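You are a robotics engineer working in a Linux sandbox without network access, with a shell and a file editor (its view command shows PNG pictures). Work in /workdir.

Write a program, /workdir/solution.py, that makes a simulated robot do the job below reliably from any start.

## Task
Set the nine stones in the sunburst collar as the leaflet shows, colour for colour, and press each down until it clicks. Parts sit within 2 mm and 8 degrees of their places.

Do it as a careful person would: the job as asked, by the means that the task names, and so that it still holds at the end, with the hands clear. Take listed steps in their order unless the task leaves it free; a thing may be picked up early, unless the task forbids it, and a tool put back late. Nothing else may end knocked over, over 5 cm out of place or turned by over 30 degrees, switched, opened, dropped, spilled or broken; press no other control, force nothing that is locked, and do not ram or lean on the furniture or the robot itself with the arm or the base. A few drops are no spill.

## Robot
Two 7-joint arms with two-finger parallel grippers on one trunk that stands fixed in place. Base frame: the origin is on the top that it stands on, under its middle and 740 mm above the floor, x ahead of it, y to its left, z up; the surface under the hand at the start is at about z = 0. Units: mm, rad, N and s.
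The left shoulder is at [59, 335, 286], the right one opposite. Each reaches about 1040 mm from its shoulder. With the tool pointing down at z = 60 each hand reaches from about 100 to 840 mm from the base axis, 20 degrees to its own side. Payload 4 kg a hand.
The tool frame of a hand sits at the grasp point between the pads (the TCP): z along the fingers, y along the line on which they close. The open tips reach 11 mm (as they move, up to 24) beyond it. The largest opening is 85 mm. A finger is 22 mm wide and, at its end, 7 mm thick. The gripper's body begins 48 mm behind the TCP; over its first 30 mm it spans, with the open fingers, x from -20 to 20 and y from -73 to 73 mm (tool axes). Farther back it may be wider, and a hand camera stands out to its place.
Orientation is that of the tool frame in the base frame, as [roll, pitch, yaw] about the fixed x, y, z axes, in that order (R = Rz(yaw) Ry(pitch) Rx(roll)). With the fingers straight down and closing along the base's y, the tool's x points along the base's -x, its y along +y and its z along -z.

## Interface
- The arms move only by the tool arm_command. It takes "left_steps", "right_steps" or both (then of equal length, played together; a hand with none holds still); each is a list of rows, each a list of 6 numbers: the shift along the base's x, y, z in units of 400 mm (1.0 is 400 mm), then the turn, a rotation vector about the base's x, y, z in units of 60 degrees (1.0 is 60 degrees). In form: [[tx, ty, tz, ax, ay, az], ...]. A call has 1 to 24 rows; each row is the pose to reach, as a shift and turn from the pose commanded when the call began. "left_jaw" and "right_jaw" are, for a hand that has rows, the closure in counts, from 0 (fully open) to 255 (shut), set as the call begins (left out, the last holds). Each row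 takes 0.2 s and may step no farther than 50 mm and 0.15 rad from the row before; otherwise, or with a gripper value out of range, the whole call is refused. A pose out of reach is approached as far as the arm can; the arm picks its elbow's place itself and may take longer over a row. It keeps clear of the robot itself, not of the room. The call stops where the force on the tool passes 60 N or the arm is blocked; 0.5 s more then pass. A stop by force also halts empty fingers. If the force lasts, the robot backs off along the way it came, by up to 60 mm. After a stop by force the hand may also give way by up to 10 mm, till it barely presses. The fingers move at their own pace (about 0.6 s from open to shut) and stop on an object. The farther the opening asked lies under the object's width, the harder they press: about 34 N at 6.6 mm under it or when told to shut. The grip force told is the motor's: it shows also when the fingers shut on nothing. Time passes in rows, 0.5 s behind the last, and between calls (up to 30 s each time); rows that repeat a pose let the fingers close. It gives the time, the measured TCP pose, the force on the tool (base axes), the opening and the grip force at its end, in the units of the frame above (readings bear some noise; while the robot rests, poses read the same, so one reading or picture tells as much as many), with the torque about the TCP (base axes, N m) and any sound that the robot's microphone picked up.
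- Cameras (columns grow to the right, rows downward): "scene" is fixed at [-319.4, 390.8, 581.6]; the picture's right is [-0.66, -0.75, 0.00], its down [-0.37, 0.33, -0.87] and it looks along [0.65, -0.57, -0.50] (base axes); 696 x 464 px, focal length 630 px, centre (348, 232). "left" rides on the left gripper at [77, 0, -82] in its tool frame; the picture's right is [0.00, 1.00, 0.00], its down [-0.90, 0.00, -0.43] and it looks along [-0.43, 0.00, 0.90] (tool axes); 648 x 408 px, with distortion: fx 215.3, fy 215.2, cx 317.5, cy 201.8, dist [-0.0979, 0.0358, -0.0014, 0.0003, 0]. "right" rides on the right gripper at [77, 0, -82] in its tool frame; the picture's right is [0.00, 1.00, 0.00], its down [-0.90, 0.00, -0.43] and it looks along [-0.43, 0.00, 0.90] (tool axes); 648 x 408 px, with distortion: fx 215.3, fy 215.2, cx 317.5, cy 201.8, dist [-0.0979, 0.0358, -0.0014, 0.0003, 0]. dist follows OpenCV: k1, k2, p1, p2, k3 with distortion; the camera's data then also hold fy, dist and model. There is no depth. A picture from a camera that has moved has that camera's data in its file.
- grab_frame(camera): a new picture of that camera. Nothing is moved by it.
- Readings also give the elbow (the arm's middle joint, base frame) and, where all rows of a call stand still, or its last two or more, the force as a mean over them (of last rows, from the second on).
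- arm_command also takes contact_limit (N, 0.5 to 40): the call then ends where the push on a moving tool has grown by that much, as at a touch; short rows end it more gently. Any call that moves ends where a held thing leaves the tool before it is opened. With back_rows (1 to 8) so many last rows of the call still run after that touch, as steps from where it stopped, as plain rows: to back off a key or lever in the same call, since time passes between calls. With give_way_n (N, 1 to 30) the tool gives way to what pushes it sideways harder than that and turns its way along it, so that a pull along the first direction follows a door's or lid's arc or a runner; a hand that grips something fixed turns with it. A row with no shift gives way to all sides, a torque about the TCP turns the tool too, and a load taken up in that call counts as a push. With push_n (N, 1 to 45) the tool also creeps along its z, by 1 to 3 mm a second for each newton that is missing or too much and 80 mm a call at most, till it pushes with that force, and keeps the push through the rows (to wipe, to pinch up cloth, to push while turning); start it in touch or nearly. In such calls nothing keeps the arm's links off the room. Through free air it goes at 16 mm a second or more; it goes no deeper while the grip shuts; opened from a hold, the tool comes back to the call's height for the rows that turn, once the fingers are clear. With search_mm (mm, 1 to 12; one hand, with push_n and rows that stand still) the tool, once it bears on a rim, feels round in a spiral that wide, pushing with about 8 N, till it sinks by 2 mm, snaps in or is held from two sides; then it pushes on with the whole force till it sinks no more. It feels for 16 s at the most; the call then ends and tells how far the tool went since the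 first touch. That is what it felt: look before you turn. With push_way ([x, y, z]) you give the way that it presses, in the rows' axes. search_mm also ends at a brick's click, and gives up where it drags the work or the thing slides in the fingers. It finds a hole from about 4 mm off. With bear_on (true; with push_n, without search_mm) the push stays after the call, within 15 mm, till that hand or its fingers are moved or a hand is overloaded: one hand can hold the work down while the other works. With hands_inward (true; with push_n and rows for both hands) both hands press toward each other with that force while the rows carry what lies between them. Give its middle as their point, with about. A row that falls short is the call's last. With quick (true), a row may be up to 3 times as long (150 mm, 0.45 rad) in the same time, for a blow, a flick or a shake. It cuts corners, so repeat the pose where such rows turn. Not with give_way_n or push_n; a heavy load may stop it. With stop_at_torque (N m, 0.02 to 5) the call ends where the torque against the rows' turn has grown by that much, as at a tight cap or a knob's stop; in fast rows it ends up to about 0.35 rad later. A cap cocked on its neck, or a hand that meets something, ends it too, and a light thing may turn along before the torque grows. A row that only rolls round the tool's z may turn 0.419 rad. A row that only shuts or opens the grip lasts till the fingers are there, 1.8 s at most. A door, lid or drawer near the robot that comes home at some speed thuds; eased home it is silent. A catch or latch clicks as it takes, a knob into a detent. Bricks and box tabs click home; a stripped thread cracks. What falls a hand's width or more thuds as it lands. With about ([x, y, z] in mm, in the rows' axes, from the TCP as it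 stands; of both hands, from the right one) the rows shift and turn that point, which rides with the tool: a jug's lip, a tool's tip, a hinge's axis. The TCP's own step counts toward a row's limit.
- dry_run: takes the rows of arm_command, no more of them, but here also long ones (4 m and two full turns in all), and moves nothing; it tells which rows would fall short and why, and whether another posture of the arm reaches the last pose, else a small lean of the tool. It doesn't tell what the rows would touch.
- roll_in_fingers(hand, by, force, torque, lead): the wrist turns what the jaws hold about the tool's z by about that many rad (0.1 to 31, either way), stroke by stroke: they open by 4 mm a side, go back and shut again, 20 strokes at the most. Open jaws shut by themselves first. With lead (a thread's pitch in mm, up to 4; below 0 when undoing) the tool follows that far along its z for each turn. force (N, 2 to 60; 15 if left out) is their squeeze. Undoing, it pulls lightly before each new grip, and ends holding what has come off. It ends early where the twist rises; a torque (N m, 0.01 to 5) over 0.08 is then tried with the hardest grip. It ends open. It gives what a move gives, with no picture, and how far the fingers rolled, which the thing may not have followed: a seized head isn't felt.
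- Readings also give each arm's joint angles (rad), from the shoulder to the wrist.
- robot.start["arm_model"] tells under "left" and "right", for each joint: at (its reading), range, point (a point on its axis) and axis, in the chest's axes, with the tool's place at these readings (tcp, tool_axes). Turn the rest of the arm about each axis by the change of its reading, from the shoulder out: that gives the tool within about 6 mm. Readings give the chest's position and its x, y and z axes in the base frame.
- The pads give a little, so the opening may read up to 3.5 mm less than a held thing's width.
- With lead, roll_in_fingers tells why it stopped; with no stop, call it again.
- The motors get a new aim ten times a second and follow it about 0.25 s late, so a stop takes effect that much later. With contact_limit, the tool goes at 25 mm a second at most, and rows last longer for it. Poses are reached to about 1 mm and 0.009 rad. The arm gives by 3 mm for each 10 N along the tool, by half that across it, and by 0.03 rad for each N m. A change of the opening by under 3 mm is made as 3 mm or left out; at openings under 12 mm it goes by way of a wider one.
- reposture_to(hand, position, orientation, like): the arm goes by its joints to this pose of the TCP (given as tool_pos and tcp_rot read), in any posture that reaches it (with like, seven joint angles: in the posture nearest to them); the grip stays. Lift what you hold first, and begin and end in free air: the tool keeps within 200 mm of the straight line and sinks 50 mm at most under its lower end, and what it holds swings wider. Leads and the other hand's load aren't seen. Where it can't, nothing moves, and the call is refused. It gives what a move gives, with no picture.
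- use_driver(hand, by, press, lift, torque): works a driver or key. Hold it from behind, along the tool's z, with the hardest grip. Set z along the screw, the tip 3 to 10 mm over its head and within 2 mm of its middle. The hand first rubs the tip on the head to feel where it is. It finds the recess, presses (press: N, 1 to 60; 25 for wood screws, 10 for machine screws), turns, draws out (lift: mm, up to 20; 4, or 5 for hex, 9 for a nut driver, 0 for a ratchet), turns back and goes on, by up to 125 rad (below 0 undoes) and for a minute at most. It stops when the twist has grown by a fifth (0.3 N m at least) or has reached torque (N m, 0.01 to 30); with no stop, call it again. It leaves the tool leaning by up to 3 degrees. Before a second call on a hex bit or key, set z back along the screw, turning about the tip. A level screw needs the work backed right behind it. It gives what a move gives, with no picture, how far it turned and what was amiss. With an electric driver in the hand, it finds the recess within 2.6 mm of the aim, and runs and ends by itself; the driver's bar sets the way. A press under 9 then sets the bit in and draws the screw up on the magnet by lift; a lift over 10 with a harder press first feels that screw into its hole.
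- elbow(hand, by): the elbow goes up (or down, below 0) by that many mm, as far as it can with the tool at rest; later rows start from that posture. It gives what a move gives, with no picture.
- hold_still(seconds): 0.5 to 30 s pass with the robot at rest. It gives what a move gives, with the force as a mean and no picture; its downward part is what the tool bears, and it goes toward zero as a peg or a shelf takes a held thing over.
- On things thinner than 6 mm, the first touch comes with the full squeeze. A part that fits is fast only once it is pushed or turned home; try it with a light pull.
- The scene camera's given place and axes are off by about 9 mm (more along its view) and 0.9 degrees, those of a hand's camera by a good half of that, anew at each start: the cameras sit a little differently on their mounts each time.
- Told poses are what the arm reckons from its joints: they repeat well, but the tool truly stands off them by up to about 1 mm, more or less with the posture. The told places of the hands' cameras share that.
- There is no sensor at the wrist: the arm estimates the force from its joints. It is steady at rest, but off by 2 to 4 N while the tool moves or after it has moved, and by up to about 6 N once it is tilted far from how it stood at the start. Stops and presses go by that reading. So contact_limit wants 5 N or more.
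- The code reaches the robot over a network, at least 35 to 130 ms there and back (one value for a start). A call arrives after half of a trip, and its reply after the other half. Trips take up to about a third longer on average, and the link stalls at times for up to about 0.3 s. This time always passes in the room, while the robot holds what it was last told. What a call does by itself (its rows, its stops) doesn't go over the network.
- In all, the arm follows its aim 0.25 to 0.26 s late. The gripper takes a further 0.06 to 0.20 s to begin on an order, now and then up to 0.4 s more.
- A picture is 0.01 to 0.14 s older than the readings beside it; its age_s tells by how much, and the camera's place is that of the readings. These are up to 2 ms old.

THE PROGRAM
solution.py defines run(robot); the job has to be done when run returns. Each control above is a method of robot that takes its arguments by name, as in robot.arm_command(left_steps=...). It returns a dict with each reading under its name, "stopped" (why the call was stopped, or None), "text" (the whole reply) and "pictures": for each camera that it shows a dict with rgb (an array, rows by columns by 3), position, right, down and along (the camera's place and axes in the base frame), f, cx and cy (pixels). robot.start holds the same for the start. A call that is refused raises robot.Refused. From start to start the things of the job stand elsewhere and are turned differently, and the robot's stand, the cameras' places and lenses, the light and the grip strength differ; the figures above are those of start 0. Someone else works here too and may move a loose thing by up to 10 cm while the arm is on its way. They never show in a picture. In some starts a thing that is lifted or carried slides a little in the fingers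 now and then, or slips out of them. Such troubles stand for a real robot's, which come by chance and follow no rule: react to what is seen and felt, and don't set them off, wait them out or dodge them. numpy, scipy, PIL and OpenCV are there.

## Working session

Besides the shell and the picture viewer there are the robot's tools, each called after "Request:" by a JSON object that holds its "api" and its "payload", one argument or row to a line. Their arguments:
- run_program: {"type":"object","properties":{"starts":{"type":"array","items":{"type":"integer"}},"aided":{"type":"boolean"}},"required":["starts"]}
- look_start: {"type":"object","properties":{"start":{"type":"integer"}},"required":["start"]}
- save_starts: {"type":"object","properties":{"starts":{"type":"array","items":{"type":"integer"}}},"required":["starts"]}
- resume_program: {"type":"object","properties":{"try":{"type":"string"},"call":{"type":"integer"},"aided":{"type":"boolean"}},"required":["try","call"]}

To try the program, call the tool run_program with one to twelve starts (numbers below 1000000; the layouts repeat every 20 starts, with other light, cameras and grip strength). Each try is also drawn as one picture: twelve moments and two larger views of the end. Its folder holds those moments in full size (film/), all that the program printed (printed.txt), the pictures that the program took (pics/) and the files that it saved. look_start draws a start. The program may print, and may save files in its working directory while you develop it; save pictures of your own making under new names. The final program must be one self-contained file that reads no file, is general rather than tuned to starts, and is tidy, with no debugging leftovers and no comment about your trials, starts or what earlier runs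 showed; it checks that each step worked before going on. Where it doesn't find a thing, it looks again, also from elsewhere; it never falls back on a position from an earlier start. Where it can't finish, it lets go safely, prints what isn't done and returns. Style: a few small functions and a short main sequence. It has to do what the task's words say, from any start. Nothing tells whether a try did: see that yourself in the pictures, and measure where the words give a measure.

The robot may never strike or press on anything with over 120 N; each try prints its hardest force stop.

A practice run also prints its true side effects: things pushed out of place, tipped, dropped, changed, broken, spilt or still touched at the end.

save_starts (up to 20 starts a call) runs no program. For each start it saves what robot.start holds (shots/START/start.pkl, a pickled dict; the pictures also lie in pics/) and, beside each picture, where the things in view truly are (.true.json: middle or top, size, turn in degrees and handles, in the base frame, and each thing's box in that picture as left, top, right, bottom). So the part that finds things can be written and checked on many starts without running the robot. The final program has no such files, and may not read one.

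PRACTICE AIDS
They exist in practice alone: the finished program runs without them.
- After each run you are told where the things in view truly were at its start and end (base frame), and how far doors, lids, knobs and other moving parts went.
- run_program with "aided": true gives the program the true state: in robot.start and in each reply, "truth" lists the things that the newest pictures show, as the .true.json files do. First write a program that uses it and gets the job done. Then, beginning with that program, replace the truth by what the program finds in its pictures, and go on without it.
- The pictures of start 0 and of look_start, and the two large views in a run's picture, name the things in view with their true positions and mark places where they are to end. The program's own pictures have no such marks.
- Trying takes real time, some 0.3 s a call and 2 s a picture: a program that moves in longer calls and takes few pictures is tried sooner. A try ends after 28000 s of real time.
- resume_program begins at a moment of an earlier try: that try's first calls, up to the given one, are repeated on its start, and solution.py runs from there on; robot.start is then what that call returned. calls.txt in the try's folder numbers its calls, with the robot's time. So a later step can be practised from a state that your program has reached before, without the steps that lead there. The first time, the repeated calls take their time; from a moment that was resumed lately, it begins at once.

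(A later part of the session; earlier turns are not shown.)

Request:
{"api": "run_program", "payload": {
  "starts": [300,301,302,303,304,305,306,307,308,309,310,311]
}}

```text
start 300: the program ran to its end; ended at 425 s after 294 calls; force stops 0; side effects: none; picture: runs/025_start300/film.png
truly, at the start (base frame, mm): round stone middle [365.0, 140.0, 10.0], turned -96.0 degrees; square stone middle [296.0, -271.0, 10.0], turned -115.0 degrees; square stone middle [272.0, 104.0, 10.0], turned -39.0 degrees; square stone middle [196.0, -275.0, 10.0], turned -79.0 degrees; drop stone middle [195.0, -226.0, 10.0], turned -104.0 degrees; drop stone middle [302.0, 169.0, 10.0], turned -73.0 degrees; drop stone middle [245.0, -221.0, 10.0], turned -59.0 degrees; drop stone middle [247.0, -272.0, 10.0], turned -64.0 degrees; drop stone middle [255.0, 152.0, 10.0], turned -48.0 degrees; collar leaflet middle [590.0, -22.0, 133.0], turned -80.0 degrees; spare bead middle [365.0, -381.0, 11.0], turned -90.0 degrees; spare stone middle [319.0, 122.0, 10.0], turned -84.0 degrees; stone tray middle [310.0, 145.0, 5.0], turned -69.0 degrees; charm leaflet middle [559.0, -540.0, 133.0], turned -90.0 degrees; ring bead middle [365.0, -429.0, 8.0], turned -90.0 degrees; ribbed bead middle [315.0, -381.0, 8.0], turned -90.0 degrees
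truly, at the end (base frame, mm): round stone middle [344.0, -55.0, 33.0], turned -91.0 degrees; square stone middle [326.0, -83.0, 33.0], turned -90.0 degrees; square stone middle [310.0, -54.0, 33.0], turned 0.0 degrees; square stone middle [326.0, -26.0, 33.0], turned 0.0 degrees; drop stone middle [326.0, 6.0, 33.0], turned -89.0 degrees; drop stone middle [295.0, -18.0, 33.0], turned -89.0 degrees; drop stone middle [284.0, -54.0, 33.0], turned -91.0 degrees; drop stone middle [295.0, -91.0, 33.0], turned -90.0 degrees; drop stone middle [326.0, -115.0, 33.0], turned -90.0 degrees; sunburst collar middle [311.0, -54.0, 27.0], turned -90.0 degrees; spare stone middle [319.0, 123.0, 10.0], turned -84.0 degrees; stone tray middle [310.0, 146.0, 5.0], turned -69.0 degrees; polishing cloth middle [209.0, 603.0, 16.0], its own corners [[124.0, 637.0, 1.0], [104.0, 555.0, 2.0], [274.0, 605.0, 1.0], [245.0, 728.0, 1.0]], 32% lying open; collar leaflet middle [590.0, -22.0, 133.0], turned -80.0 degrees; spare stone middle [297.0, -222.0, 10.0], turned -68.0 degrees; stone tray middle [245.0, -250.0, 5.0], turned -88.0 degrees
Setback: the purple stone doesn't find its seat

start 301: the program ran to its end; ended at 355 s after 238 calls; force stops 0; side effects: none; picture: runs/025_start301/film.png
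truly, at the start (base frame, mm): round stone middle [271.0, 194.0, 10.0], turned -127.0 degrees; square stone middle [235.0, -169.0, 10.0], turned -129.0 degrees; square stone middle [173.0, 211.0, 10.0], turned -70.0 degrees; square stone middle [137.0, -149.0, 10.0], turned -93.0 degrees; drop stone middle [148.0, -101.0, 10.0], turned -118.0 degrees; drop stone middle [232.0, 251.0, 10.0], turned -104.0 degrees; drop stone middle [197.0, -108.0, 10.0], turned -73.0 degrees; drop stone middle [187.0, -158.0, 10.0], turned -78.0 degrees; drop stone middle [183.0, 261.0, 10.0], turned -79.0 degrees; collar leaflet middle [521.0, 37.0, 133.0], turned -94.0 degrees; sunburst collar middle [261.0, 45.0, 27.0], turned -90.0 degrees; spare stone middle [248.0, -119.0, 10.0], turned -82.0 degrees; stone tray middle [191.0, -134.0, 5.0], turned -102.0 degrees; spare stone middle [222.0, 202.0, 10.0], turned -115.0 degrees; spare bead middle [315.0, -281.0, 11.0], turned -90.0 degrees; stone tray middle [226.0, 227.0, 5.0], turned -100.0 degrees
truly, at the end (base frame, mm): round stone middle [294.0, 45.0, 33.0], turned -119.0 degrees; square stone middle [275.0, 73.0, 33.0], turned -89.0 degrees; square stone middle [260.0, 44.0, 33.0], turned -89.0 degrees; square stone middle [276.0, 16.0, 33.0], turned -88.0 degrees; drop stone middle [234.0, 44.0, 33.0], turned -90.0 degrees; drop stone middle [246.0, 7.0, 33.0], turned -89.0 degrees; drop stone middle [277.0, -16.0, 33.0], turned -90.0 degrees; drop stone middle [245.0, 81.0, 33.0], turned -89.0 degrees; drop stone middle [275.0, 105.0, 33.0], turned -89.0 degrees; charm bar middle [260.0, -442.0, 94.0], turned -90.0 degrees; sunburst collar middle [261.0, 44.0, 27.0], turned -89.0 degrees; collar leaflet middle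 [521.0, 37.0, 133.0], turned -94.0 degrees; barrel bead middle [265.0, -551.0, 10.0], turned -90.0 degrees; loop nut middle [215.0, -551.0, 17.0], turned -65.0 degrees; barrel bead middle [315.0, -551.0, 11.0], turned -90.0 degrees; spare stone middle [248.0, -120.0, 10.0], turned -82.0 degrees
Setback: the black stone isn't between the fingers

start 302: the program ran to its end; ended at 336 s after 230 calls; force stops 0; side effects: none; picture: runs/025_start302/film.png
truly, at the start (base frame, mm): round stone middle [361.0, 125.0, 10.0], turned -129.0 degrees; square stone middle [382.0, -262.0, 10.0], turned -106.0 degrees; square stone middle [263.0, 145.0, 10.0], turned -72.0 degrees; square stone middle [283.0, -281.0, 10.0], turned -70.0 degrees; drop stone middle [275.0, -233.0, 10.0], turned -95.0 degrees; drop stone middle [323.0, 183.0, 10.0], turned -106.0 degrees; drop stone middle [324.0, -221.0, 10.0], turned -51.0 degrees; drop stone middle [333.0, -270.0, 10.0], turned -55.0 degrees; drop stone middle [274.0, 195.0, 10.0], turned -81.0 degrees; spare stone middle [375.0, -212.0, 10.0], turned -59.0 degrees; collar leaflet middle [572.0, 38.0, 133.0], turned -94.0 degrees; spare bead middle [365.0, -381.0, 11.0], turned -90.0 degrees; stone tray middle [328.0, -247.0, 5.0], turned -79.0 degrees; spare stone middle [312.0, 135.0, 10.0], turned -117.0 degrees; stone tray middle [317.0, 159.0, 5.0], turned -102.0 degrees; ribbed bead middle [315.0, -381.0, 8.0], turned -90.0 degrees
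truly, at the end (base frame, mm): round stone middle [345.0, -55.0, 33.0], turned -151.0 degrees; square stone middle [326.0, -84.0, 33.0], turned -90.0 degrees; square stone middle [311.0, -55.0, 33.0], turned -90.0 degrees; square stone middle [326.0, -27.0, 33.0], turned -91.0 degrees; drop stone middle [284.0, -55.0, 33.0], turned -92.0 degrees; drop stone middle [296.0, -92.0, 33.0], turned -91.0 degrees; drop stone middle [326.0, -115.0, 33.0], turned -90.0 degrees; drop stone middle [296.0, -18.0, 33.0], turned -90.0 degrees; drop stone middle [327.0, 5.0, 33.0], turned -91.0 degrees; charm bar middle [310.0, -542.0, 94.0], turned -90.0 degrees; sunburst collar middle [311.0, -55.0, 27.0], turned -90.0 degrees; barrel bead middle [265.0, -429.0, 10.0], turned -90.0 degrees; spare bead middle [315.0, -429.0, 10.0], turned -90.0 degrees; spare stone middle [312.0, 135.0, 10.0], turned -117.0 degrees; collar leaflet middle [572.0, 38.0, 133.0], turned -94.0 degrees; drum bead middle [265.0, -381.0, 12.0], turned -90.0 degrees

start 303: the program ran to its end; ended at 334 s after 227 calls; force stops 0; side effects: none; picture: runs/025_start303/film.png
truly, at the start (base frame, mm): round stone middle [360.0, 166.0, 10.0], turned -108.0 degrees; square stone middle [405.0, -231.0, 10.0], turned -116.0 degrees; square stone middle [262.0, 149.0, 10.0], turned -50.0 degrees; square stone middle [305.0, -233.0, 10.0], turned -80.0 degrees; drop stone middle [305.0, -183.0, 10.0], turned -105.0 degrees; drop stone middle [304.0, 206.0, 10.0], turned -84.0 degrees; drop stone middle [355.0, -180.0, 10.0], turned -61.0 degrees; drop stone middle [356.0, -230.0, 10.0], turned -65.0 degrees; drop stone middle [254.0, 199.0, 10.0], turned -60.0 degrees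; collar leaflet middle [590.0, 90.0, 133.0], turned -99.0 degrees; spare stone middle [407.0, -180.0, 10.0], turned -69.0 degrees; stone tray middle [355.0, -207.0, 5.0], turned -89.0 degrees; spare stone middle [311.0, 157.0, 10.0], turned -95.0 degrees; stone tray middle [307.0, 182.0, 5.0], turned -80.0 degrees; spare bead middle [365.0, -331.0, 11.0], turned -90.0 degrees; sunburst collar middle [311.0, -5.0, 27.0], turned -90.0 degrees
truly, at the end (base frame, mm): round stone middle [345.0, -5.0, 33.0], turned -93.0 degrees; square stone middle [327.0, -33.0, 33.0], turned -90.0 degrees; square stone middle [311.0, -5.0, 33.0], turned -89.0 degrees; square stone middle [327.0, 24.0, 33.0], turned -90.0 degrees; drop stone middle [284.0, -5.0, 33.0], turned -91.0 degrees; drop stone middle [296.0, -42.0, 33.0], turned -90.0 degrees; drop stone middle [326.0, -65.0, 33.0], turned -89.0 degrees; drop stone middle [296.0, 32.0, 33.0], turned -90.0 degrees; drop stone middle [327.0, 55.0, 33.0], turned -90.0 degrees; charm bar middle [310.0, -492.0, 94.0], turned -90.0 degrees; sunburst collar middle [311.0, -5.0, 27.0], turned -90.0 degrees; barrel bead middle [265.0, -379.0, 10.0], turned -90.0 degrees; spare bead middle [315.0, -379.0, 10.0], turned -90.0 degrees; spare stone middle [312.0, 159.0, 10.0], turned -95.0 degrees; drum bead middle [265.0, -331.0, 12.0], turned -90.0 degrees; ring bead middle [365.0, -379.0, 8.0], turned -90.0 degrees

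start 304: the program ran to its end; ended at 330 s after 226 calls; force stops 0; side effects: none; picture: runs/025_start304/film.png
truly, at the start (base frame, mm): round stone middle [324.0, 127.0, 10.0], turned -118.0 degrees; square stone middle [297.0, -265.0, 10.0], turned -111.0 degrees; square stone middle [224.0, 128.0, 10.0], turned -60.0 degrees; square stone middle [198.0, -276.0, 10.0], turned -74.0 degrees; drop stone middle [194.0, -227.0, 10.0], turned -99.0 degrees; drop stone middle [276.0, 177.0, 10.0], turned -94.0 degrees; drop stone middle [243.0, -219.0, 10.0], turned -55.0 degrees; drop stone middle [249.0, -269.0, 10.0], turned -60.0 degrees; drop stone middle [226.0, 179.0, 10.0], turned -70.0 degrees; collar leaflet middle [521.0, 60.0, 133.0], turned -91.0 degrees; spare stone middle [274.0, 127.0, 10.0], turned -105.0 degrees; stone tray middle [275.0, 152.0, 5.0], turned -90.0 degrees; spare stone middle [295.0, -213.0, 10.0], turned -64.0 degrees; sunburst collar middle [261.0, -55.0, 27.0], turned -90.0 degrees; spare bead middle [315.0, -381.0, 11.0], turned -90.0 degrees; charm leaflet middle [509.0, -540.0, 133.0], turned -90.0 degrees
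truly, at the end (base frame, mm): round stone middle [295.0, -55.0, 33.0], turned -119.0 degrees; square stone middle [277.0, -83.0, 33.0], turned -90.0 degrees; square stone middle [261.0, -55.0, 33.0], turned -90.0 degrees; square stone middle [276.0, -26.0, 33.0], turned 0.0 degrees; drop stone middle [234.0, -55.0, 33.0], turned -90.0 degrees; drop stone middle [246.0, -92.0, 33.0], turned -90.0 degrees; drop stone middle [277.0, -115.0, 33.0], turned -91.0 degrees; drop stone middle [246.0, -18.0, 33.0], turned -91.0 degrees; drop stone middle [276.0, 5.0, 33.0], turned -90.0 degrees; charm bar middle [260.0, -542.0, 94.0], turned -90.0 degrees; sunburst collar middle [261.0, -55.0, 27.0], turned -90.0 degrees; collar leaflet middle [521.0, 60.0, 133.0], turned -91.0 degrees; spare bead middle [265.0, -429.0, 10.0], turned -90.0 degrees; barrel bead middle [215.0, -429.0, 10.0], turned -90.0 degrees; ring bead middle [315.0, -429.0, 8.0], turned -90.0 degrees; spare stone middle [274.0, 128.0, 10.0], turned -105.0 degrees

start 305: the program ran to its end; ended at 334 s after 224 calls; force stops 0; side effects: none; picture: runs/025_start305/film.png
truly, at the start (base frame, mm): round stone middle [284.0, 169.0, 10.0], turned -107.0 degrees; square stone middle [412.0, -201.0, 10.0], turned -113.0 degrees; square stone middle [185.0, 151.0, 10.0], turned -50.0 degrees; square stone middle [313.0, -208.0, 10.0], turned -77.0 degrees; drop stone middle [311.0, -159.0, 10.0], turned -102.0 degrees; drop stone middle [227.0, 209.0, 10.0], turned -84.0 degrees; drop stone middle [360.0, -153.0, 10.0], turned -58.0 degrees; drop stone middle [363.0, -203.0, 10.0], turned -62.0 degrees; drop stone middle [177.0, 202.0, 10.0], turned -59.0 degrees; spare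 stone middle [412.0, -150.0, 10.0], turned -66.0 degrees; collar leaflet middle [604.0, 41.0, 133.0], turned -90.0 degrees; stone tray middle [361.0, -179.0, 5.0], turned -86.0 degrees; sunburst collar middle [311.0, -5.0, 27.0], turned -90.0 degrees; spare bead middle [365.0, -331.0, 11.0], turned -90.0 degrees; spare stone middle [234.0, 160.0, 10.0], turned -95.0 degrees; stone tray middle [230.0, 185.0, 5.0], turned -80.0 degrees
truly, at the end (base frame, mm): round stone middle [345.0, -6.0, 33.0], turned -91.0 degrees; square stone middle [326.0, -34.0, 33.0], turned -89.0 degrees; square stone middle [311.0, -6.0, 33.0], turned -90.0 degrees; square stone middle [326.0, 23.0, 33.0], turned -89.0 degrees; drop stone middle [284.0, -6.0, 33.0], turned -90.0 degrees; drop stone middle [296.0, -43.0, 33.0], turned -89.0 degrees; drop stone middle [326.0, -66.0, 33.0], turned -90.0 degrees; drop stone middle [295.0, 31.0, 33.0], turned -90.0 degrees; drop stone middle [325.0, 55.0, 33.0], turned -87.0 degrees; charm bar middle [310.0, -492.0, 94.0], turned -90.0 degrees; sunburst collar middle [311.0, -6.0, 27.0], turned -90.0 degrees; barrel bead middle [265.0, -379.0, 10.0], turned -90.0 degrees; spare bead middle [315.0, -379.0, 10.0], turned -90.0 degrees; barrel bead middle [315.0, -601.0, 10.0], turned -90.0 degrees; spare stone middle [413.0, -151.0, 10.0], turned -66.0 degrees; drum bead middle [265.0, -331.0, 12.0], turned -90.0 degrees

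start 306: the program ran to its end; ended at 372 s after 252 calls; force stops 0; side effects: none; picture: runs/025_start306/film.png
truly, at the start (base frame, mm): round stone middle [364.0, 201.0, 10.0], turned -104.0 degrees; square stone middle [364.0, -214.0, 10.0], turned -118.0 degrees; square stone middle [267.0, 178.0, 10.0], turned -46.0 degrees; square stone middle [264.0, -213.0, 10.0], turned -82.0 degrees; drop stone middle [266.0, -164.0, 10.0], turned -107.0 degrees; drop stone middle [305.0, 238.0, 10.0], turned -80.0 degrees; drop stone middle [316.0, -162.0, 10.0], turned -62.0 degrees; drop stone middle [315.0, -212.0, 10.0], turned -67.0 degrees; drop stone middle [256.0, 228.0, 10.0], turned -56.0 degrees; collar leaflet middle [580.0, -42.0, 133.0], turned -87.0 degrees; spare stone middle [368.0, -163.0, 10.0], turned -71.0 degrees; stone tray middle [314.0, -188.0, 5.0], turned -91.0 degrees; sunburst collar middle [311.0, -5.0, 27.0], turned -90.0 degrees; spare bead middle [365.0, -331.0, 11.0], turned -90.0 degrees; ribbed bead middle [315.0, -331.0, 8.0], turned -90.0 degrees; ring bead middle [365.0, -379.0, 8.0], turned -90.0 degrees
truly, at the end (base frame, mm): round stone middle [345.0, -5.0, 33.0], turned -89.0 degrees; square stone middle [327.0, -34.0, 33.0], turned -89.0 degrees; square stone middle [311.0, -5.0, 33.0], turned -90.0 degrees; square stone middle [327.0, 23.0, 33.0], turned -89.0 degrees; drop stone middle [326.0, 55.0, 33.0], turned -90.0 degrees; drop stone middle [296.0, -42.0, 33.0], turned -92.0 degrees; drop stone middle [284.0, -5.0, 33.0], turned -91.0 degrees; drop stone middle [296.0, 32.0, 33.0], turned -92.0 degrees; drop stone middle [327.0, -65.0, 33.0], turned -91.0 degrees; sunburst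 collar middle [311.0, -5.0, 27.0], turned -90.0 degrees; collar leaflet middle [580.0, -42.0, 133.0], turned -87.0 degrees; spare stone middle [368.0, -164.0, 10.0], turned -71.0 degrees; spare stone middle [316.0, 191.0, 10.0], turned -91.0 degrees; stone tray middle [315.0, -189.0, 5.0], turned -91.0 degrees; polishing cloth middle [208.0, 653.0, 16.0], its own corners [[124.0, 687.0, 1.0], [104.0, 605.0, 2.0], [274.0, 655.0, 1.0], [245.0, 778.0, 1.0]], 32% lying open; stone tray middle [310.0, 216.0, 5.0], turned -76.0 degrees
Setback: the teal stone has to be laid down again

start 307: the program ran to its end; ended at 481 s after 298 calls; force stops 0; side effects: none; picture: runs/025_start307/film.png
truly, at the start (base frame, mm): round stone middle [234.0, 92.0, 10.0], turned -117.0 degrees; square stone middle [289.0, -275.0, 10.0], turned -135.0 degrees; square stone middle [134.0, 91.0, 10.0], turned -59.0 degrees; square stone middle [194.0, -244.0, 10.0], turned -99.0 degrees; drop stone middle [210.0, -198.0, 10.0], turned -124.0 degrees; drop stone middle [184.0, 141.0, 10.0], turned -93.0 degrees; drop stone middle [258.0, -211.0, 10.0], turned -80.0 degrees; drop stone middle [243.0, -259.0, 10.0], turned -84.0 degrees; drop stone middle [134.0, 142.0, 10.0], turned -69.0 degrees; collar leaflet middle [498.0, -91.0, 133.0], turned -90.0 degrees; spare stone middle [308.0, -228.0, 10.0], turned -88.0 degrees; spare bead middle [315.0, -381.0, 11.0], turned -90.0 degrees; charm leaflet middle [509.0, -540.0, 133.0], turned -90.0 degrees; ring bead middle [315.0, -429.0, 8.0], turned -90.0 degrees; ribbed bead middle [265.0, -381.0, 8.0], turned -90.0 degrees; stone tray middle [249.0, -236.0, 5.0], turned -108.0 degrees
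truly, at the end (base frame, mm): round stone middle [294.0, -55.0, 33.0], turned -122.0 degrees; square stone middle [289.0, -275.0, 10.0], turned -135.0 degrees; square stone middle [259.0, -54.0, 33.0], turned 89.0 degrees; square stone middle [194.0, -244.0, 10.0], turned -99.0 degrees; drop stone middle [210.0, -198.0, 10.0], turned -124.0 degrees; drop stone middle [184.0, 141.0, 10.0], turned -93.0 degrees; drop stone middle [258.0, -211.0, 10.0], turned -80.0 degrees; drop stone middle [243.0, -259.0, 10.0], turned -84.0 degrees; drop stone middle [134.0, 142.0, 10.0], turned -69.0 degrees; collar leaflet middle [498.0, -91.0, 133.0], turned -90.0 degrees; sunburst collar middle [261.0, -54.0, 27.0], turned -90.0 degrees; spare stone middle [184.0, 92.0, 10.0], turned -104.0 degrees; polishing cloth middle [158.0, 603.0, 16.0], its own corners [[74.0, 637.0, 1.0], [54.0, 555.0, 2.0], [224.0, 605.0, 1.0], [195.0, 728.0, 1.0]], 32% lying open; stone tray middle [183.0, 117.0, 5.0], turned -89.0 degrees; spare stone middle [308.0, -228.0, 10.0], turned -88.0 degrees; stone tray middle [249.0, -236.0, 5.0], turned -108.0 degrees
Setback: stopped in row 6 (right hand): the held thing left the tool; the commanded pose is now the measured one
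Setback: the white stone has to be laid down again
Setback: the white stone isn't between the fingers
Setback: the white stone doesn't click
Setback: the white stone has to be laid down again
Setback: the white stone doesn't click
Setback: the white stone has to be laid down again
Setback: the white stone doesn't click
Not done: the white stone at (-0.2, 0) of the collar.
Not done: the black stone at (15.3, 28.5) of the collar.
Not done: the black stone at (15.3, -28.5) of the collar.
Not done: the purple stone at (-15.45, 36.75) of the collar.
Not done: the purple stone at (-15.45, -36.75) of the collar.
Not done: the teal stone at (15.05, 60.25) of the collar.
Not done: the teal stone at (-26.85, 0) of the collar.
Not done: the teal stone at (15.05, -60.25) of the collar.

start 308: the program ran to its end; ended at 366 s after 236 calls; force stops 0; side effects: none; picture: runs/025_start308/film.png
truly, at the start (base frame, mm): round stone middle [358.0, 138.0, 10.0], turned -121.0 degrees; square stone middle [306.0, -201.0, 10.0], turned -114.0 degrees; square stone middle [258.0, 145.0, 10.0], turned -64.0 degrees; square stone middle [206.0, -206.0, 10.0], turned -78.0 degrees; drop stone middle [205.0, -157.0, 10.0], turned -103.0 degrees; drop stone middle [312.0, 191.0, 10.0], turned -98.0 degrees; drop stone middle [255.0, -152.0, 10.0], turned -59.0 degrees; drop stone middle [257.0, -202.0, 10.0], turned -63.0 degrees; drop stone middle [262.0, 196.0, 10.0], turned -73.0 degrees; stone tray middle [309.0, 166.0, 5.0], turned -94.0 degrees; spare stone middle [308.0, 141.0, 10.0], turned -109.0 degrees; collar leaflet middle [540.0, 56.0, 133.0], turned -93.0 degrees; spare stone middle [307.0, -150.0, 10.0], turned -67.0 degrees; sunburst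 collar middle [261.0, -5.0, 27.0], turned -90.0 degrees; stone tray middle [255.0, -178.0, 5.0], turned -87.0 degrees; spare bead middle [315.0, -331.0, 11.0], turned -90.0 degrees
truly, at the end (base frame, mm): round stone middle [295.0, -6.0, 33.0], turned -120.0 degrees; square stone middle [276.0, -34.0, 33.0], turned -89.0 degrees; square stone middle [261.0, -6.0, 33.0], turned -89.0 degrees; square stone middle [276.0, 23.0, 33.0], turned -88.0 degrees; drop stone middle [234.0, -6.0, 33.0], turned -92.0 degrees; drop stone middle [245.0, -42.0, 33.0], turned -89.0 degrees; drop stone middle [276.0, -66.0, 33.0], turned -89.0 degrees; drop stone middle [245.0, 31.0, 33.0], turned -91.0 degrees; drop stone middle [276.0, 54.0, 33.0], turned -91.0 degrees; charm bar middle [260.0, -492.0, 94.0], turned -90.0 degrees; sunburst collar middle [261.0, -6.0, 27.0], turned -90.0 degrees; collar leaflet middle [540.0, 56.0, 133.0], turned -93.0 degrees; spare stone middle [308.0, 142.0, 10.0], turned -109.0 degrees; spare bead middle [265.0, -379.0, 10.0], turned -90.0 degrees; spare stone middle [307.0, -151.0, 10.0], turned -67.0 degrees; barrel bead middle [215.0, -379.0, 10.0], turned -90.0 degrees

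start 309: the program ran to its end; ended at 377 s after 247 calls; force stops 0; side effects: none; picture: runs/025_start309/film.png
truly, at the start (base frame, mm): round stone middle [295.0, 123.0, 10.0], turned -142.0 degrees; square stone middle [249.0, -249.0, 10.0], turned -120.0 degrees; square stone middle [204.0, 165.0, 10.0], turned -85.0 degrees; square stone middle [149.0, -244.0, 10.0], turned -84.0 degrees; drop stone middle [153.0, -195.0, 10.0], turned -109.0 degrees; drop stone middle [271.0, 189.0, 10.0], turned -119.0 degrees; drop stone middle [202.0, -195.0, 10.0], turned -64.0 degrees; drop stone middle [200.0, -245.0, 10.0], turned -69.0 degrees; drop stone middle [226.0, 211.0, 10.0], turned -94.0 degrees; collar leaflet middle [511.0, -75.0, 133.0], turned -94.0 degrees; spare stone middle [249.0, 144.0, 10.0], turned -130.0 degrees; stone tray middle [260.0, 167.0, 5.0], turned -115.0 degrees; spare stone middle [254.0, -198.0, 10.0], turned -73.0 degrees; sunburst collar middle [261.0, -55.0, 27.0], turned -90.0 degrees; spare bead middle [315.0, -381.0, 11.0], turned -90.0 degrees; stone tray middle [200.0, -221.0, 5.0], turned -93.0 degrees
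truly, at the end (base frame, mm): round stone middle [294.0, -55.0, 33.0], turned -152.0 degrees; square stone middle [276.0, -83.0, 33.0], turned -90.0 degrees; square stone middle [260.0, -55.0, 33.0], turned -91.0 degrees; square stone middle [276.0, -26.0, 33.0], turned -1.0 degrees; drop stone middle [276.0, 5.0, 33.0], turned -90.0 degrees; drop stone middle [245.0, -18.0, 33.0], turned -91.0 degrees; drop stone middle [234.0, -55.0, 33.0], turned -90.0 degrees; drop stone middle [245.0, -91.0, 33.0], turned -89.0 degrees; drop stone middle [276.0, -115.0, 33.0], turned -89.0 degrees; sunburst collar middle [261.0, -55.0, 27.0], turned -90.0 degrees; collar leaflet middle [511.0, -75.0, 133.0], turned -94.0 degrees; spare stone middle [249.0, 144.0, 10.0], turned -130.0 degrees; polishing cloth middle [159.0, 603.0, 16.0], its own corners [[74.0, 637.0, 1.0], [54.0, 555.0, 2.0], [224.0, 605.0, 1.0], [195.0, 728.0, 1.0]], 32% lying open; stone tray middle [260.0, 167.0, 5.0], turned -115.0 degrees; spare stone middle [255.0, -199.0, 10.0], turned -73.0 degrees; stone tray middle [200.0, -222.0, 5.0], turned -93.0 degrees

start 310: the program ran to its end; ended at 439 s after 300 calls; force stops 0; side effects: none; picture: runs/025_start310/film.png
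truly, at the start (base frame, mm): round stone middle [315.0, 254.0, 10.0], turned -106.0 degrees; square stone middle [374.0, -165.0, 10.0], turned -115.0 degrees; square stone middle [217.0, 234.0, 10.0], turned -48.0 degrees; square stone middle [274.0, -168.0, 10.0], turned -79.0 degrees; drop stone middle [273.0, -119.0, 10.0], turned -104.0 degrees; drop stone middle [257.0, 293.0, 10.0], turned -82.0 degrees; drop stone middle [323.0, -115.0, 10.0], turned -60.0 degrees; drop stone middle [325.0, -165.0, 10.0], turned -64.0 degrees; drop stone middle [208.0, 285.0, 10.0], turned -58.0 degrees; collar leaflet middle [565.0, 25.0, 133.0], turned -80.0 degrees; sunburst collar middle [311.0, 45.0, 27.0], turned -90.0 degrees; spare stone middle [375.0, -114.0, 10.0], turned -68.0 degrees; stone tray middle [323.0, -142.0, 5.0], turned -88.0 degrees; stone tray middle [261.0, 269.0, 5.0], turned -78.0 degrees; spare stone middle [266.0, 244.0, 10.0], turned -93.0 degrees; spare bead middle [365.0, -281.0, 11.0], turned -90.0 degrees
truly, at the end (base frame, mm): round stone middle [345.0, 45.0, 33.0], turned -119.0 degrees; square stone middle [327.0, 16.0, 33.0], turned -89.0 degrees; square stone middle [311.0, 45.0, 33.0], turned -90.0 degrees; square stone middle [327.0, 73.0, 33.0], turned -89.0 degrees; drop stone middle [285.0, 45.0, 33.0], turned -90.0 degrees; drop stone middle [296.0, 8.0, 33.0], turned -89.0 degrees; drop stone middle [327.0, -15.0, 33.0], turned -89.0 degrees; drop stone middle [296.0, 81.0, 33.0], turned -90.0 degrees; drop stone middle [327.0, 105.0, 33.0], turned -88.0 degrees; charm bar middle [310.0, -442.0, 94.0], turned -90.0 degrees; sunburst collar middle [311.0, 45.0, 27.0], turned -90.0 degrees; collar leaflet middle [565.0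, 25.0, 133.0], turned -80.0 degrees; spare stone middle [376.0, -115.0, 10.0], turned -68.0 degrees; barrel bead middle [315.0, -551.0, 10.0], turned -90.0 degrees; stone tray middle [324.0, -143.0, 5.0], turned -88.0 degrees; bead tray middle [315.0, -575.0, 5.0], turned -90.0 degrees
Setback: the purple stone doesn't find its seat

start 311: the program ran to its end; ended at 353 s after 228 calls; force stops 0; side effects: none; picture: runs/025_start311/film.png
truly, at the start (base frame, mm): round stone middle [289.0, 168.0, 10.0], turned -85.0 degrees; square stone middle [382.0, -211.0, 10.0], turned -110.0 degrees; square stone middle [204.0, 115.0, 10.0], turned -28.0 degrees; square stone middle [282.0, -223.0, 10.0], turned -74.0 degrees; drop stone middle [278.0, -174.0, 10.0], turned -99.0 degrees; drop stone middle [221.0, 185.0, 10.0], turned -62.0 degrees; drop stone middle [327.0, -166.0, 10.0], turned -55.0 degrees; drop stone middle [333.0, -216.0, 10.0], turned -59.0 degrees; drop stone middle [178.0, 159.0, 10.0], turned -37.0 degrees; spare stone middle [379.0, -160.0, 10.0], turned -63.0 degrees; stone tray middle [329.0, -192.0, 5.0], turned -83.0 degrees; collar leaflet middle [546.0, 51.0, 133.0], turned -93.0 degrees; sunburst collar middle [311.0, -5.0, 27.0], turned -90.0 degrees; spare bead middle [365.0, -331.0, 11.0], turned -90.0 degrees; ribbed bead middle [315.0, -331.0, 8.0], turned -90.0 degrees; ring bead middle [365.0, -379.0, 8.0], turned -90.0 degrees
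truly, at the end (base frame, mm): round stone middle [345.0, -4.0, 33.0], turned -91.0 degrees; square stone middle [326.0, -33.0, 33.0], turned -90.0 degrees; square stone middle [311.0, -4.0, 33.0], turned -1.0 degrees; square stone middle [326.0, 24.0, 33.0], turned -91.0 degrees; drop stone middle [284.0, -4.0, 33.0], turned -89.0 degrees; drop stone middle [295.0, -41.0, 33.0], turned -89.0 degrees; drop stone middle [326.0, -65.0, 33.0], turned -90.0 degrees; drop stone middle [296.0, 32.0, 33.0], turned -92.0 degrees; drop stone middle [326.0, 56.0, 33.0], turned -91.0 degrees; charm bar middle [310.0, -492.0, 94.0], turned -90.0 degrees; sunburst collar middle [311.0, -4.0, 27.0], turned -90.0 degrees; collar leaflet middle [546.0, 51.0, 133.0], turned -93.0 degrees; barrel bead middle [265.0, -379.0, 10.0], turned -90.0 degrees; spare bead middle [315.0, -379.0, 10.0], turned -90.0 degrees; spare stone middle [246.0, 142.0, 10.0], turned -73.0 degrees; spare stone middle [379.0, -161.0, 10.0], turned -63.0 degrees
```

View /workdir/runs/025_start307/film.png

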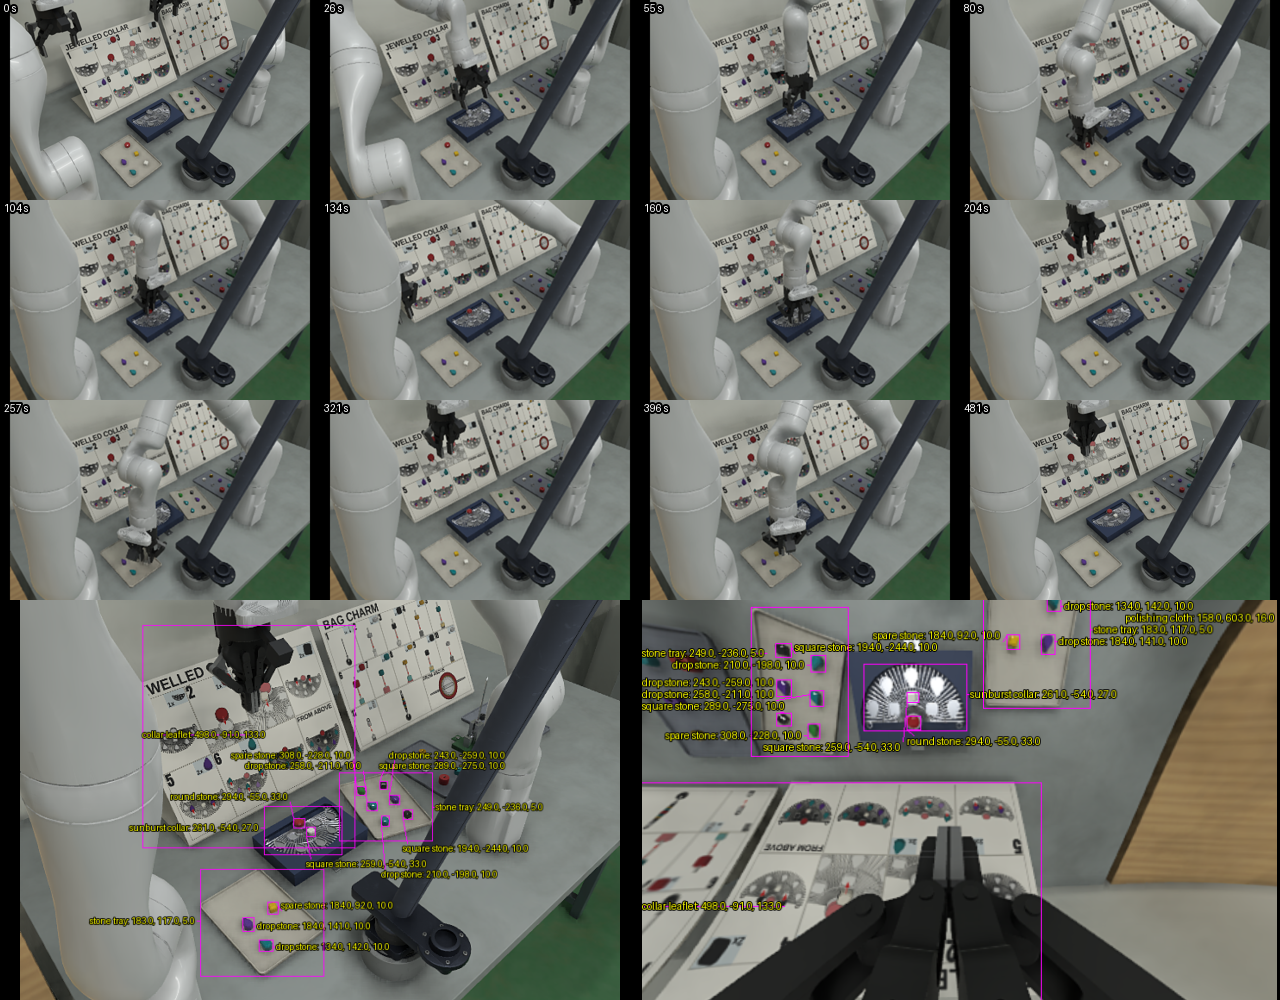

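```bash
cd /workdir && ls runs/025_start307 runs/025_start307/pics | head -80; sed -n 50,140p runs/025_start307/calls.txt | cut -c1-220; ls *.py *.sh
```

```text
runs/025_start307:
calls.txt
film
film.png
pics
printed.txt
solution.py

runs/025_start307/pics:
000_left.json
000_left.png
000_right.json
000_right.png
000_scene.json
000_scene.png
009_left.json
009_left.png
012_left.json
012_left.png
014_left.json
014_left.png
017_left.json
017_left.png
019_left.json
019_left.png
021_left.json
021_left.png
027_left.json
027_left.png
034_right.json
034_right.png
037_right.json
037_right.png
039_right.json
039_right.png
042_right.json
042_right.png
044_right.json
044_right.png
046_right.json
046_right.png
052_right.json
052_right.png
055_right.json
055_right.png
078_right.json
078_right.png
088_right.json
088_right.png
095_left.json
095_left.png
101_right.json
101_right.png
105_right.json
105_right.png
120_right.json
120_right.png
136_right.json
136_right.png
143_right.json
143_right.png
149_left.json
149_left.png
155_right.json
155_right.png
158_right.json
158_right.png
170_right.json
170_right.png
176_left.json
176_left.png
182_right.json
182_right.png
185_right.json
185_right.png
195_right.json
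195_right.png
214_right.json
214_right.png
229_right.json
50 81.3 s arm_command
51 82.2 s arm_command
52 83.2 s arm_command
53 84.2 s arm_command
54 85.3 s arm_command
55 86.3 s arm_command
56 87.8 s arm_command
57 89.1 s arm_command
58 90.1 s arm_command
59 91.1 s arm_command
60 92.2 s arm_command
61 93.2 s arm_command
62 94.2 s arm_command
63 95.9 s arm_command
64 96.0 s grab_frame
65 96.9 s arm_command
66 97.7 s arm_command
67 100.3 s arm_command
68 103.8 s arm_command
69 104.8 s arm_command
70 106.4 s arm_command
71 109.0 s arm_command
72 109.1 s grab_frame
73 111.4 s arm_command
74 114.6 s arm_command
75 117.9 s arm_command
76 119.9 s arm_command
77 120.0 s grab_frame
78 123.1 s arm_command
79 127.1 s arm_command
80 130.3 s arm_command
81 132.9 s arm_command
82 133.0 s grab_frame
83 133.8 s dry_run
84 136.3 s arm_command
85 136.5 s grab_frame
86 136.8 s dry_run
87 138.1 s arm_command
88 140.3 s arm_command
89 143.8 s arm_command
90 144.6 s arm_command
91 145.7 s arm_command
92 146.8 s arm_command
93 148.7 s arm_command
94 149.5 s arm_command
95 150.6 s arm_command
96 151.4 s arm_command
97 152.9 s arm_command
98 153.1 s grab_frame
99 153.3 s dry_run
100 154.6 s arm_command
101 155.8 s arm_command
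102 159.1 s arm_command
103 159.9 s arm_command
104 160.9 s arm_command
105 161.8 s arm_command
106 163.8 s arm_command
107 167.1 s arm_command
108 169.6 s arm_command
109 170.7 s arm_command
110 171.7 s arm_command
111 173.9 s arm_command
112 174.0 s grab_frame
113 175.2 s arm_command
114 176.0 s arm_command
115 179.3 s arm_command
116 180.3 s arm_command
117 182.2 s arm_command
118 182.3 s grab_frame
119 184.5 s arm_command
120 187.7 s arm_command
121 191.7 s arm_command
122 193.7 s arm_command
123 193.9 s grab_frame
124 197.4 s arm_command
125 200.8 s arm_command
126 204.0 s arm_command
127 206.6 s arm_command
128 206.8 s grab_frame
129 207.5 s dry_run
130 209.3 s arm_command
131 209.4 s grab_frame
132 209.7 s dry_run
133 211.8 s arm_command
134 213.8 s arm_command
135 217.4 s arm_command
136 218.2 s arm_command
137 219.5 s arm_command
138 220.5 s arm_command
139 221.5 s arm_command
140 222.4 s arm_command
aided1.py
ana.py
ba0.py
dbg.py
ends.py
final_a.py
final_b.py
final_c.py
inhand.py
lib0.py
lib1.py
mk.sh
mod1.py
moves.py
off.py
ov.py
prog.py
prog_v1.py
prog_v2.py
solution.py
t1.py
t10.py
t11.py
t12.py
t13.py
t14.py
t15.py
t16.py
t17.py
t18.py
t19.py
t2.py
t20.py
t3.py
t4.py
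t5.py
t6.py
t7.py
t8.py
t9.py
tr.py
ut.py
vis.py
```

```bash
cd /workdir && ls runs/025_start307/pics/*.png | sed 's/.*\///' | tr '\n' ' '; cat mk.sh; cat dbg.py; cat > crop307.py <<'E'
import cv2,glob,numpy as np,sys
d=sys.argv[1]; names=sys.argv[2:]
ims=[]
for n in names:
    f=glob.glob(f'{d}/pics/{n}_*.png')[0]
    im=cv2.imread(f); t=cv2.resize(im[130:330,200:440],(480,400),interpolation=cv2.INTER_CUBIC); cv2.putText(t,f.split('/')[-1],(4,16),0,.55,(0,255,255),1); ims.append(t)
while len(ims)%3: ims.append(ims[0]*0)
cv2.imwrite('v/c.png',np.vstack([np.hstack(ims[i:i+3]) for i in range(0,len(ims),3)]))
E
python crop307.py runs/025_start307 105 120 136 158 170 185
```

```text
000_left.png 000_right.png 000_scene.png 009_left.png 012_left.png 014_left.png 017_left.png 019_left.png 021_left.png 027_left.png 034_right.png 037_right.png 039_right.png 042_right.png 044_right.png 046_right.png 052_right.png 055_right.png 078_right.png 088_right.png 095_left.png 101_right.png 105_right.png 120_right.png 136_right.png 143_right.png 149_left.png 155_right.png 158_right.png 170_right.png 176_left.png 182_right.png 185_right.png 195_right.png 214_right.png 229_right.png 235_right.png 241_left.png 247_right.png 250_right.png 260_right.png 278_right.png 293_right.png 299_right.png 305_left.png 311_right.png 314_right.png 323_right.png #!/bin/bash
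cd /workdir; (cat prog.py; echo; echo "DROPS=${1:-0}; TRACED='find_block calibrate fit_collar survey approach pick feel_in press_home put_back fit_stone find_stray move_away straddle press_top account_for'.split()"; cat dbg.py) > solution.py; python -c "import ast;ast.parse(open('solution.py').read())"


# ======== development harness (not part of the final program)
import pickle, builtins, traceback, time
_LOG = open('log.txt', 'w'); _REC = []; _ST = {'last': None}
def log(*a): builtins.print(*a, file=_LOG, flush=True)
def print(*a): log('PRINT', *a)
def _fmt(x):
    if isinstance(x, Hand): return x.name
    if isinstance(x, View): return 'view%d' % x.picture['n']
    if isinstance(x, (tuple, list)): return '(' + ' '.join(_fmt(v) for v in x[:9]) + ')'
    if isinstance(x, np.ndarray): return '[' + ' '.join('%.2f' % v if abs(v) > .05 else '%.3f' % v for v in x.ravel()[:8]) + ']'
    if isinstance(x, float): return '%.2f' % x
    return str(x)
def _trace(name):
    f = globals()[name]
    def g(*a, **k):
        try: r = f(*a, **k)
        except Setback as e:
            log('#', name, 'SETBACK', e); raise
        if name == 'pick': r = (a[0].source, *a[0].grip)
        log('#', name, _fmt(a)[:110], '->', _fmt(r)); _REC.append((name, [x for x in a if not isinstance(x, (Hand, View, list))], list(r) if name=='survey' else r if name not in ('approach',) else r[:2]))
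        return r
    globals()[name] = g
for _n in TRACED: _trace(_n)
class _Robot:
    def __init__(s, robot): s.r = robot; s.start = robot.start; s.Refused = robot.Refused; s.n = 0; s.calls = 0
    def __getattr__(s, name):
        def call(**k):
            if s.calls > 800: raise SystemExit('cap')
            r = getattr(s.r, name)(**k); s.calls += 1
            if name == 'grab_frame':
                p = r['pictures'][k['camera']]; p['n'] = s.n; s.n += 1
                h = _ST['hands'][k['camera']]
                _REC.append(('pic', k['camera'], p, r.get('truth'), _ST['last'], h.mount, h.grey)); log(s.calls, 'pic', p['n'])
            elif name == 'dry_run':
                if 'short' in r['text']: log(s.calls, 'dry', r['text'][:150])
            else:
                h = k.get('hand') or ('left' if 'left_steps' in k else 'right'); _ST['last'] = {a: b for a, b in r.items() if a != 'pictures'}
                R = Rotation.from_euler('xyz', r[h + '_tcp_rot']) * DOWN.inv()
                ex = [l[:230] if 'as was asked' not in l else 'TOUCH ' + l[11:18] for l in r['text'].split('\n') if not l.startswith(('t:', 'left_', 'right_', 'chest', 'truth')) and 'joints allow' not in l]
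                log(s.calls, h[0], 't', r['t'], r[h + '_tool_pos'], 'yaw %.1f' % R.as_euler('ZYX', degrees=True)[0], 'w', r[h + '_gripper_width'], r[h + '_grip_force'], 'F', r[h + '_contact_force'], k.get('contact_limit', ''), k.get(h + '_jaw', ''), *ex)
                _REC.append(('move', h, k.get('contact_limit'), _ST['last']))
            return r
        return call
_init = Hand.__init__
def _init2(s, robot, name):
    _init(s, robot, name); _ST.setdefault('hands', {})[name] = s
Hand.__init__ = _init2
_run = run
def run(robot):
    try: _run(_Robot(robot))
    except SystemExit: builtins.print('CAP')
    except BaseException:
        log(traceback.format_exc()); raise
    finally: pickle.dump(_plain(_REC), open('rec.pkl', 'wb'))
def _plain(x):
    if isinstance(x, (tuple, list)): return [_plain(v) for v in x]
    return None if isinstance(x, (Hand, View)) else x

if DROPS:
    _feel = feel_in; _rng = np.random.default_rng(); _n = {}; _which = [SEATS[i] for i in _rng.choice(9, DROPS, replace=False)]
    def feel_in(hand, seat, empty):
        _n[seat] = _n.get(seat, 0) + 1
        if _n[seat] == 1 and seat in _which:
            goal = place([seat.x + 25, seat.y, TRAVEL - TOP], hand.collar); here = hand.aim.copy()
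            if _rng.random() < .35:
                hand.move(goal - [25, 0, 0] + [*_rng.normal(0, 2.5, 2), -_rng.uniform(0, 12)], 0); hand.fingers(SHUT - 3 * (hand.width + 3))
            else:
                hand.move(here + (goal - here) * _rng.uniform(.15, .75), 0); hand.move(goal, jaw=SHUT - 3 * (hand.width + 3))
            hand.fingers(SHUT); log('FORCED DROP')
        return _feel(hand, seat, empty)
```

View /workdir/v/c.png

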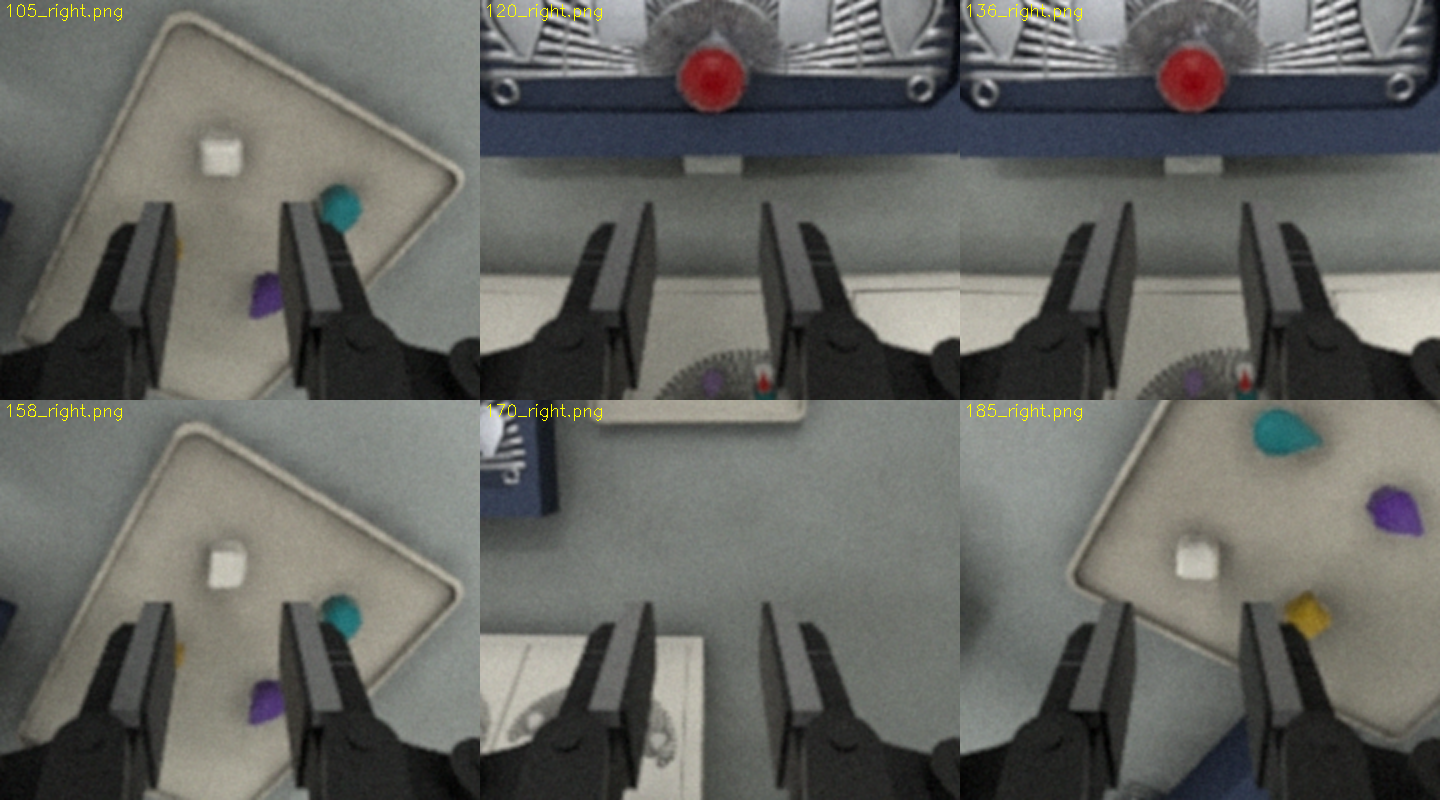

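```bash
cd /workdir && ls runs | sed 's/_start.*//' | sort | uniq -c | tr '\n' ' '; echo; for f in $(grep -l -E "left the tool|has slipped" runs/*/printed.txt runs/*/log.txt 2>/dev/null); do echo $f forced=$(grep -c "FORCED" $f) $(grep -E "left the tool|has slipped" $f | head -2 | cut -c1-150); done; echo; cat runs/02[035]*/printed.txt | sort | uniq -c | sort -rn | head -20
```

```text
      1 002       1 003       1 004       1 005       1 006       1 007       1 008       1 009      12 010       1 011       1 012       8 013       8 014       4 015      12 016      12 017      12 018       8 019      12 020       1 021       1 022      12 023       1 024      12 025 
runs/014_start33/printed.txt forced=0 Setback: stopped in row 1 (left hand): the held thing left the tool; the commanded pose is now the measured one
runs/025_start307/printed.txt forced=0 Setback: stopped in row 6 (right hand): the held thing left the tool; the commanded pose is now the measured one
runs/010_start10/log.txt forced=0 go r [257. 293. 32.5] 8 err [0.5 1.9 6.7] [ 0.005 0.003 -0.004] w 0.0 29.0 F [-0.3, -0.3, 0.6] t 198.8 [ 1. 1.2 -0.6 0.9 0.6 1.2 1.7] ['stop
runs/010_start2/log.txt forced=0 go l [ 382. -262. 72.8] -16 err [-0.5 0.4 0. ] [-0.003 -0.004 -0.001] w 0.0 30.8 F [-1.1, 2.0, 0.2] t 111.9 [ 0.9 1.2 -0.7 0.8 0.6 1.3 2.1]
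runs/010_start9/log.txt forced=0 go l [ 149. -244. 75.2] 6 err [ 9.5 17.4 0. ] [ 0.003 0.002 -0.007] w 0.0 19.8 F [0.5, -0.9, 0.7] t 126.1 [ 1.1 0.9 -0.6 1.3 0.5 1. 1.3] [
runs/014_start20/log.txt forced=0 166 r t 235.0 [296.2, -91.1, 77.2] yaw -0.1 w 0.0 30.0 F [-0.7, -1.8, 1.4] stopped in row 1 (right hand): the held thing left the tool; # put_back SETBACK stopped in row 1 (right hand): the held thing left the tool; the commanded pose is now the measured one
runs/014_start33/log.txt forced=0 137 l t 200.2 [277.8, 71.9, 62.8] yaw -0.1 w 0.0 12.1 F [-0.4, -0.4, 1.6] heard: snap stopped in row 1 (left hand): the held thing left the tool; # feel_in SETBACK stopped in row 1 (left hand): the held thing left the tool; the commanded pose is now the measured one
runs/015_start15/log.txt forced=3 245 l t 318.6 [288.5, -44.1, 77.9] yaw -24.1 w 0.0 16.3 F [-1.9, 1.1, -0.3] stopped in row 3 (left hand): the held thing left the tool; 297 l t 381.3 [300.0, 48.1, 78.1] yaw 19.5 w 0.0 17.5 F [-0.3, 1.7, -0.8] stopped in row 1 (left hand): the held thing left the tool;
runs/017_start63/log.txt forced=0 # feel_in SETBACK the white stone has slipped PRINT Setback: the white stone has slipped
runs/019_start82/log.txt forced=1 # feel_in SETBACK the white stone has slipped PRINT Setback: the white stone has slipped
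runs/019_start83/log.txt forced=1 # feel_in SETBACK the purple stone has slipped PRINT Setback: the purple stone has slipped
runs/019_start84/log.txt forced=1 # feel_in SETBACK the red stone has slipped PRINT Setback: the red stone has slipped
runs/019_start85/log.txt forced=1 # feel_in SETBACK the white stone has slipped PRINT Setback: the white stone has slipped
runs/019_start86/log.txt forced=1 # feel_in SETBACK the purple stone has slipped PRINT Setback: the purple stone has slipped
runs/019_start87/log.txt forced=1 # feel_in SETBACK the teal stone has slipped PRINT Setback: the teal stone has slipped
runs/019_start88/log.txt forced=1 # feel_in SETBACK the white stone has slipped PRINT Setback: the white stone has slipped
runs/019_start89/log.txt forced=1 # feel_in SETBACK the red stone has slipped PRINT Setback: the red stone has slipped

      5 Setback: the teal stone doesn't find its seat
      3 Setback: the white stone has to be laid down again
      3 Setback: the white stone doesn't click
      3 Setback: the purple stone doesn't find its seat
      2 Setback: the left arm fell short
      2 Setback: the black stone isn't between the fingers
      1 Setback: the white stone isn't between the fingers
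      1 Setback: the teal stone isn't where it was seen
      1 Setback: the teal stone isn't between the fingers
      1 Setback: the teal stone has to be laid down again
      1 Setback: the purple stone isn't where it was seen
      1 Setback: the purple stone isn't between the fingers
      1 Setback: the hand doesn't get lined up with the black stone
      1 Setback: stopped in row 6 (right hand): the held thing left the tool; the commanded pose is now the measured one
      1 Not done: the white stone at (-0.2, 0) of the collar.
      1 Not done: the teal stone at (15.05, 60.25) of the collar.
      1 Not done: the teal stone at (15.05, -60.25) of the collar.
      1 Not done: the teal stone at (-26.85, 0) of the collar.
      1 Not done: the purple stone at (-15.45, 36.75) of the collar.
      1 Not done: the purple stone at (-15.45, -36.75) of the collar.
```

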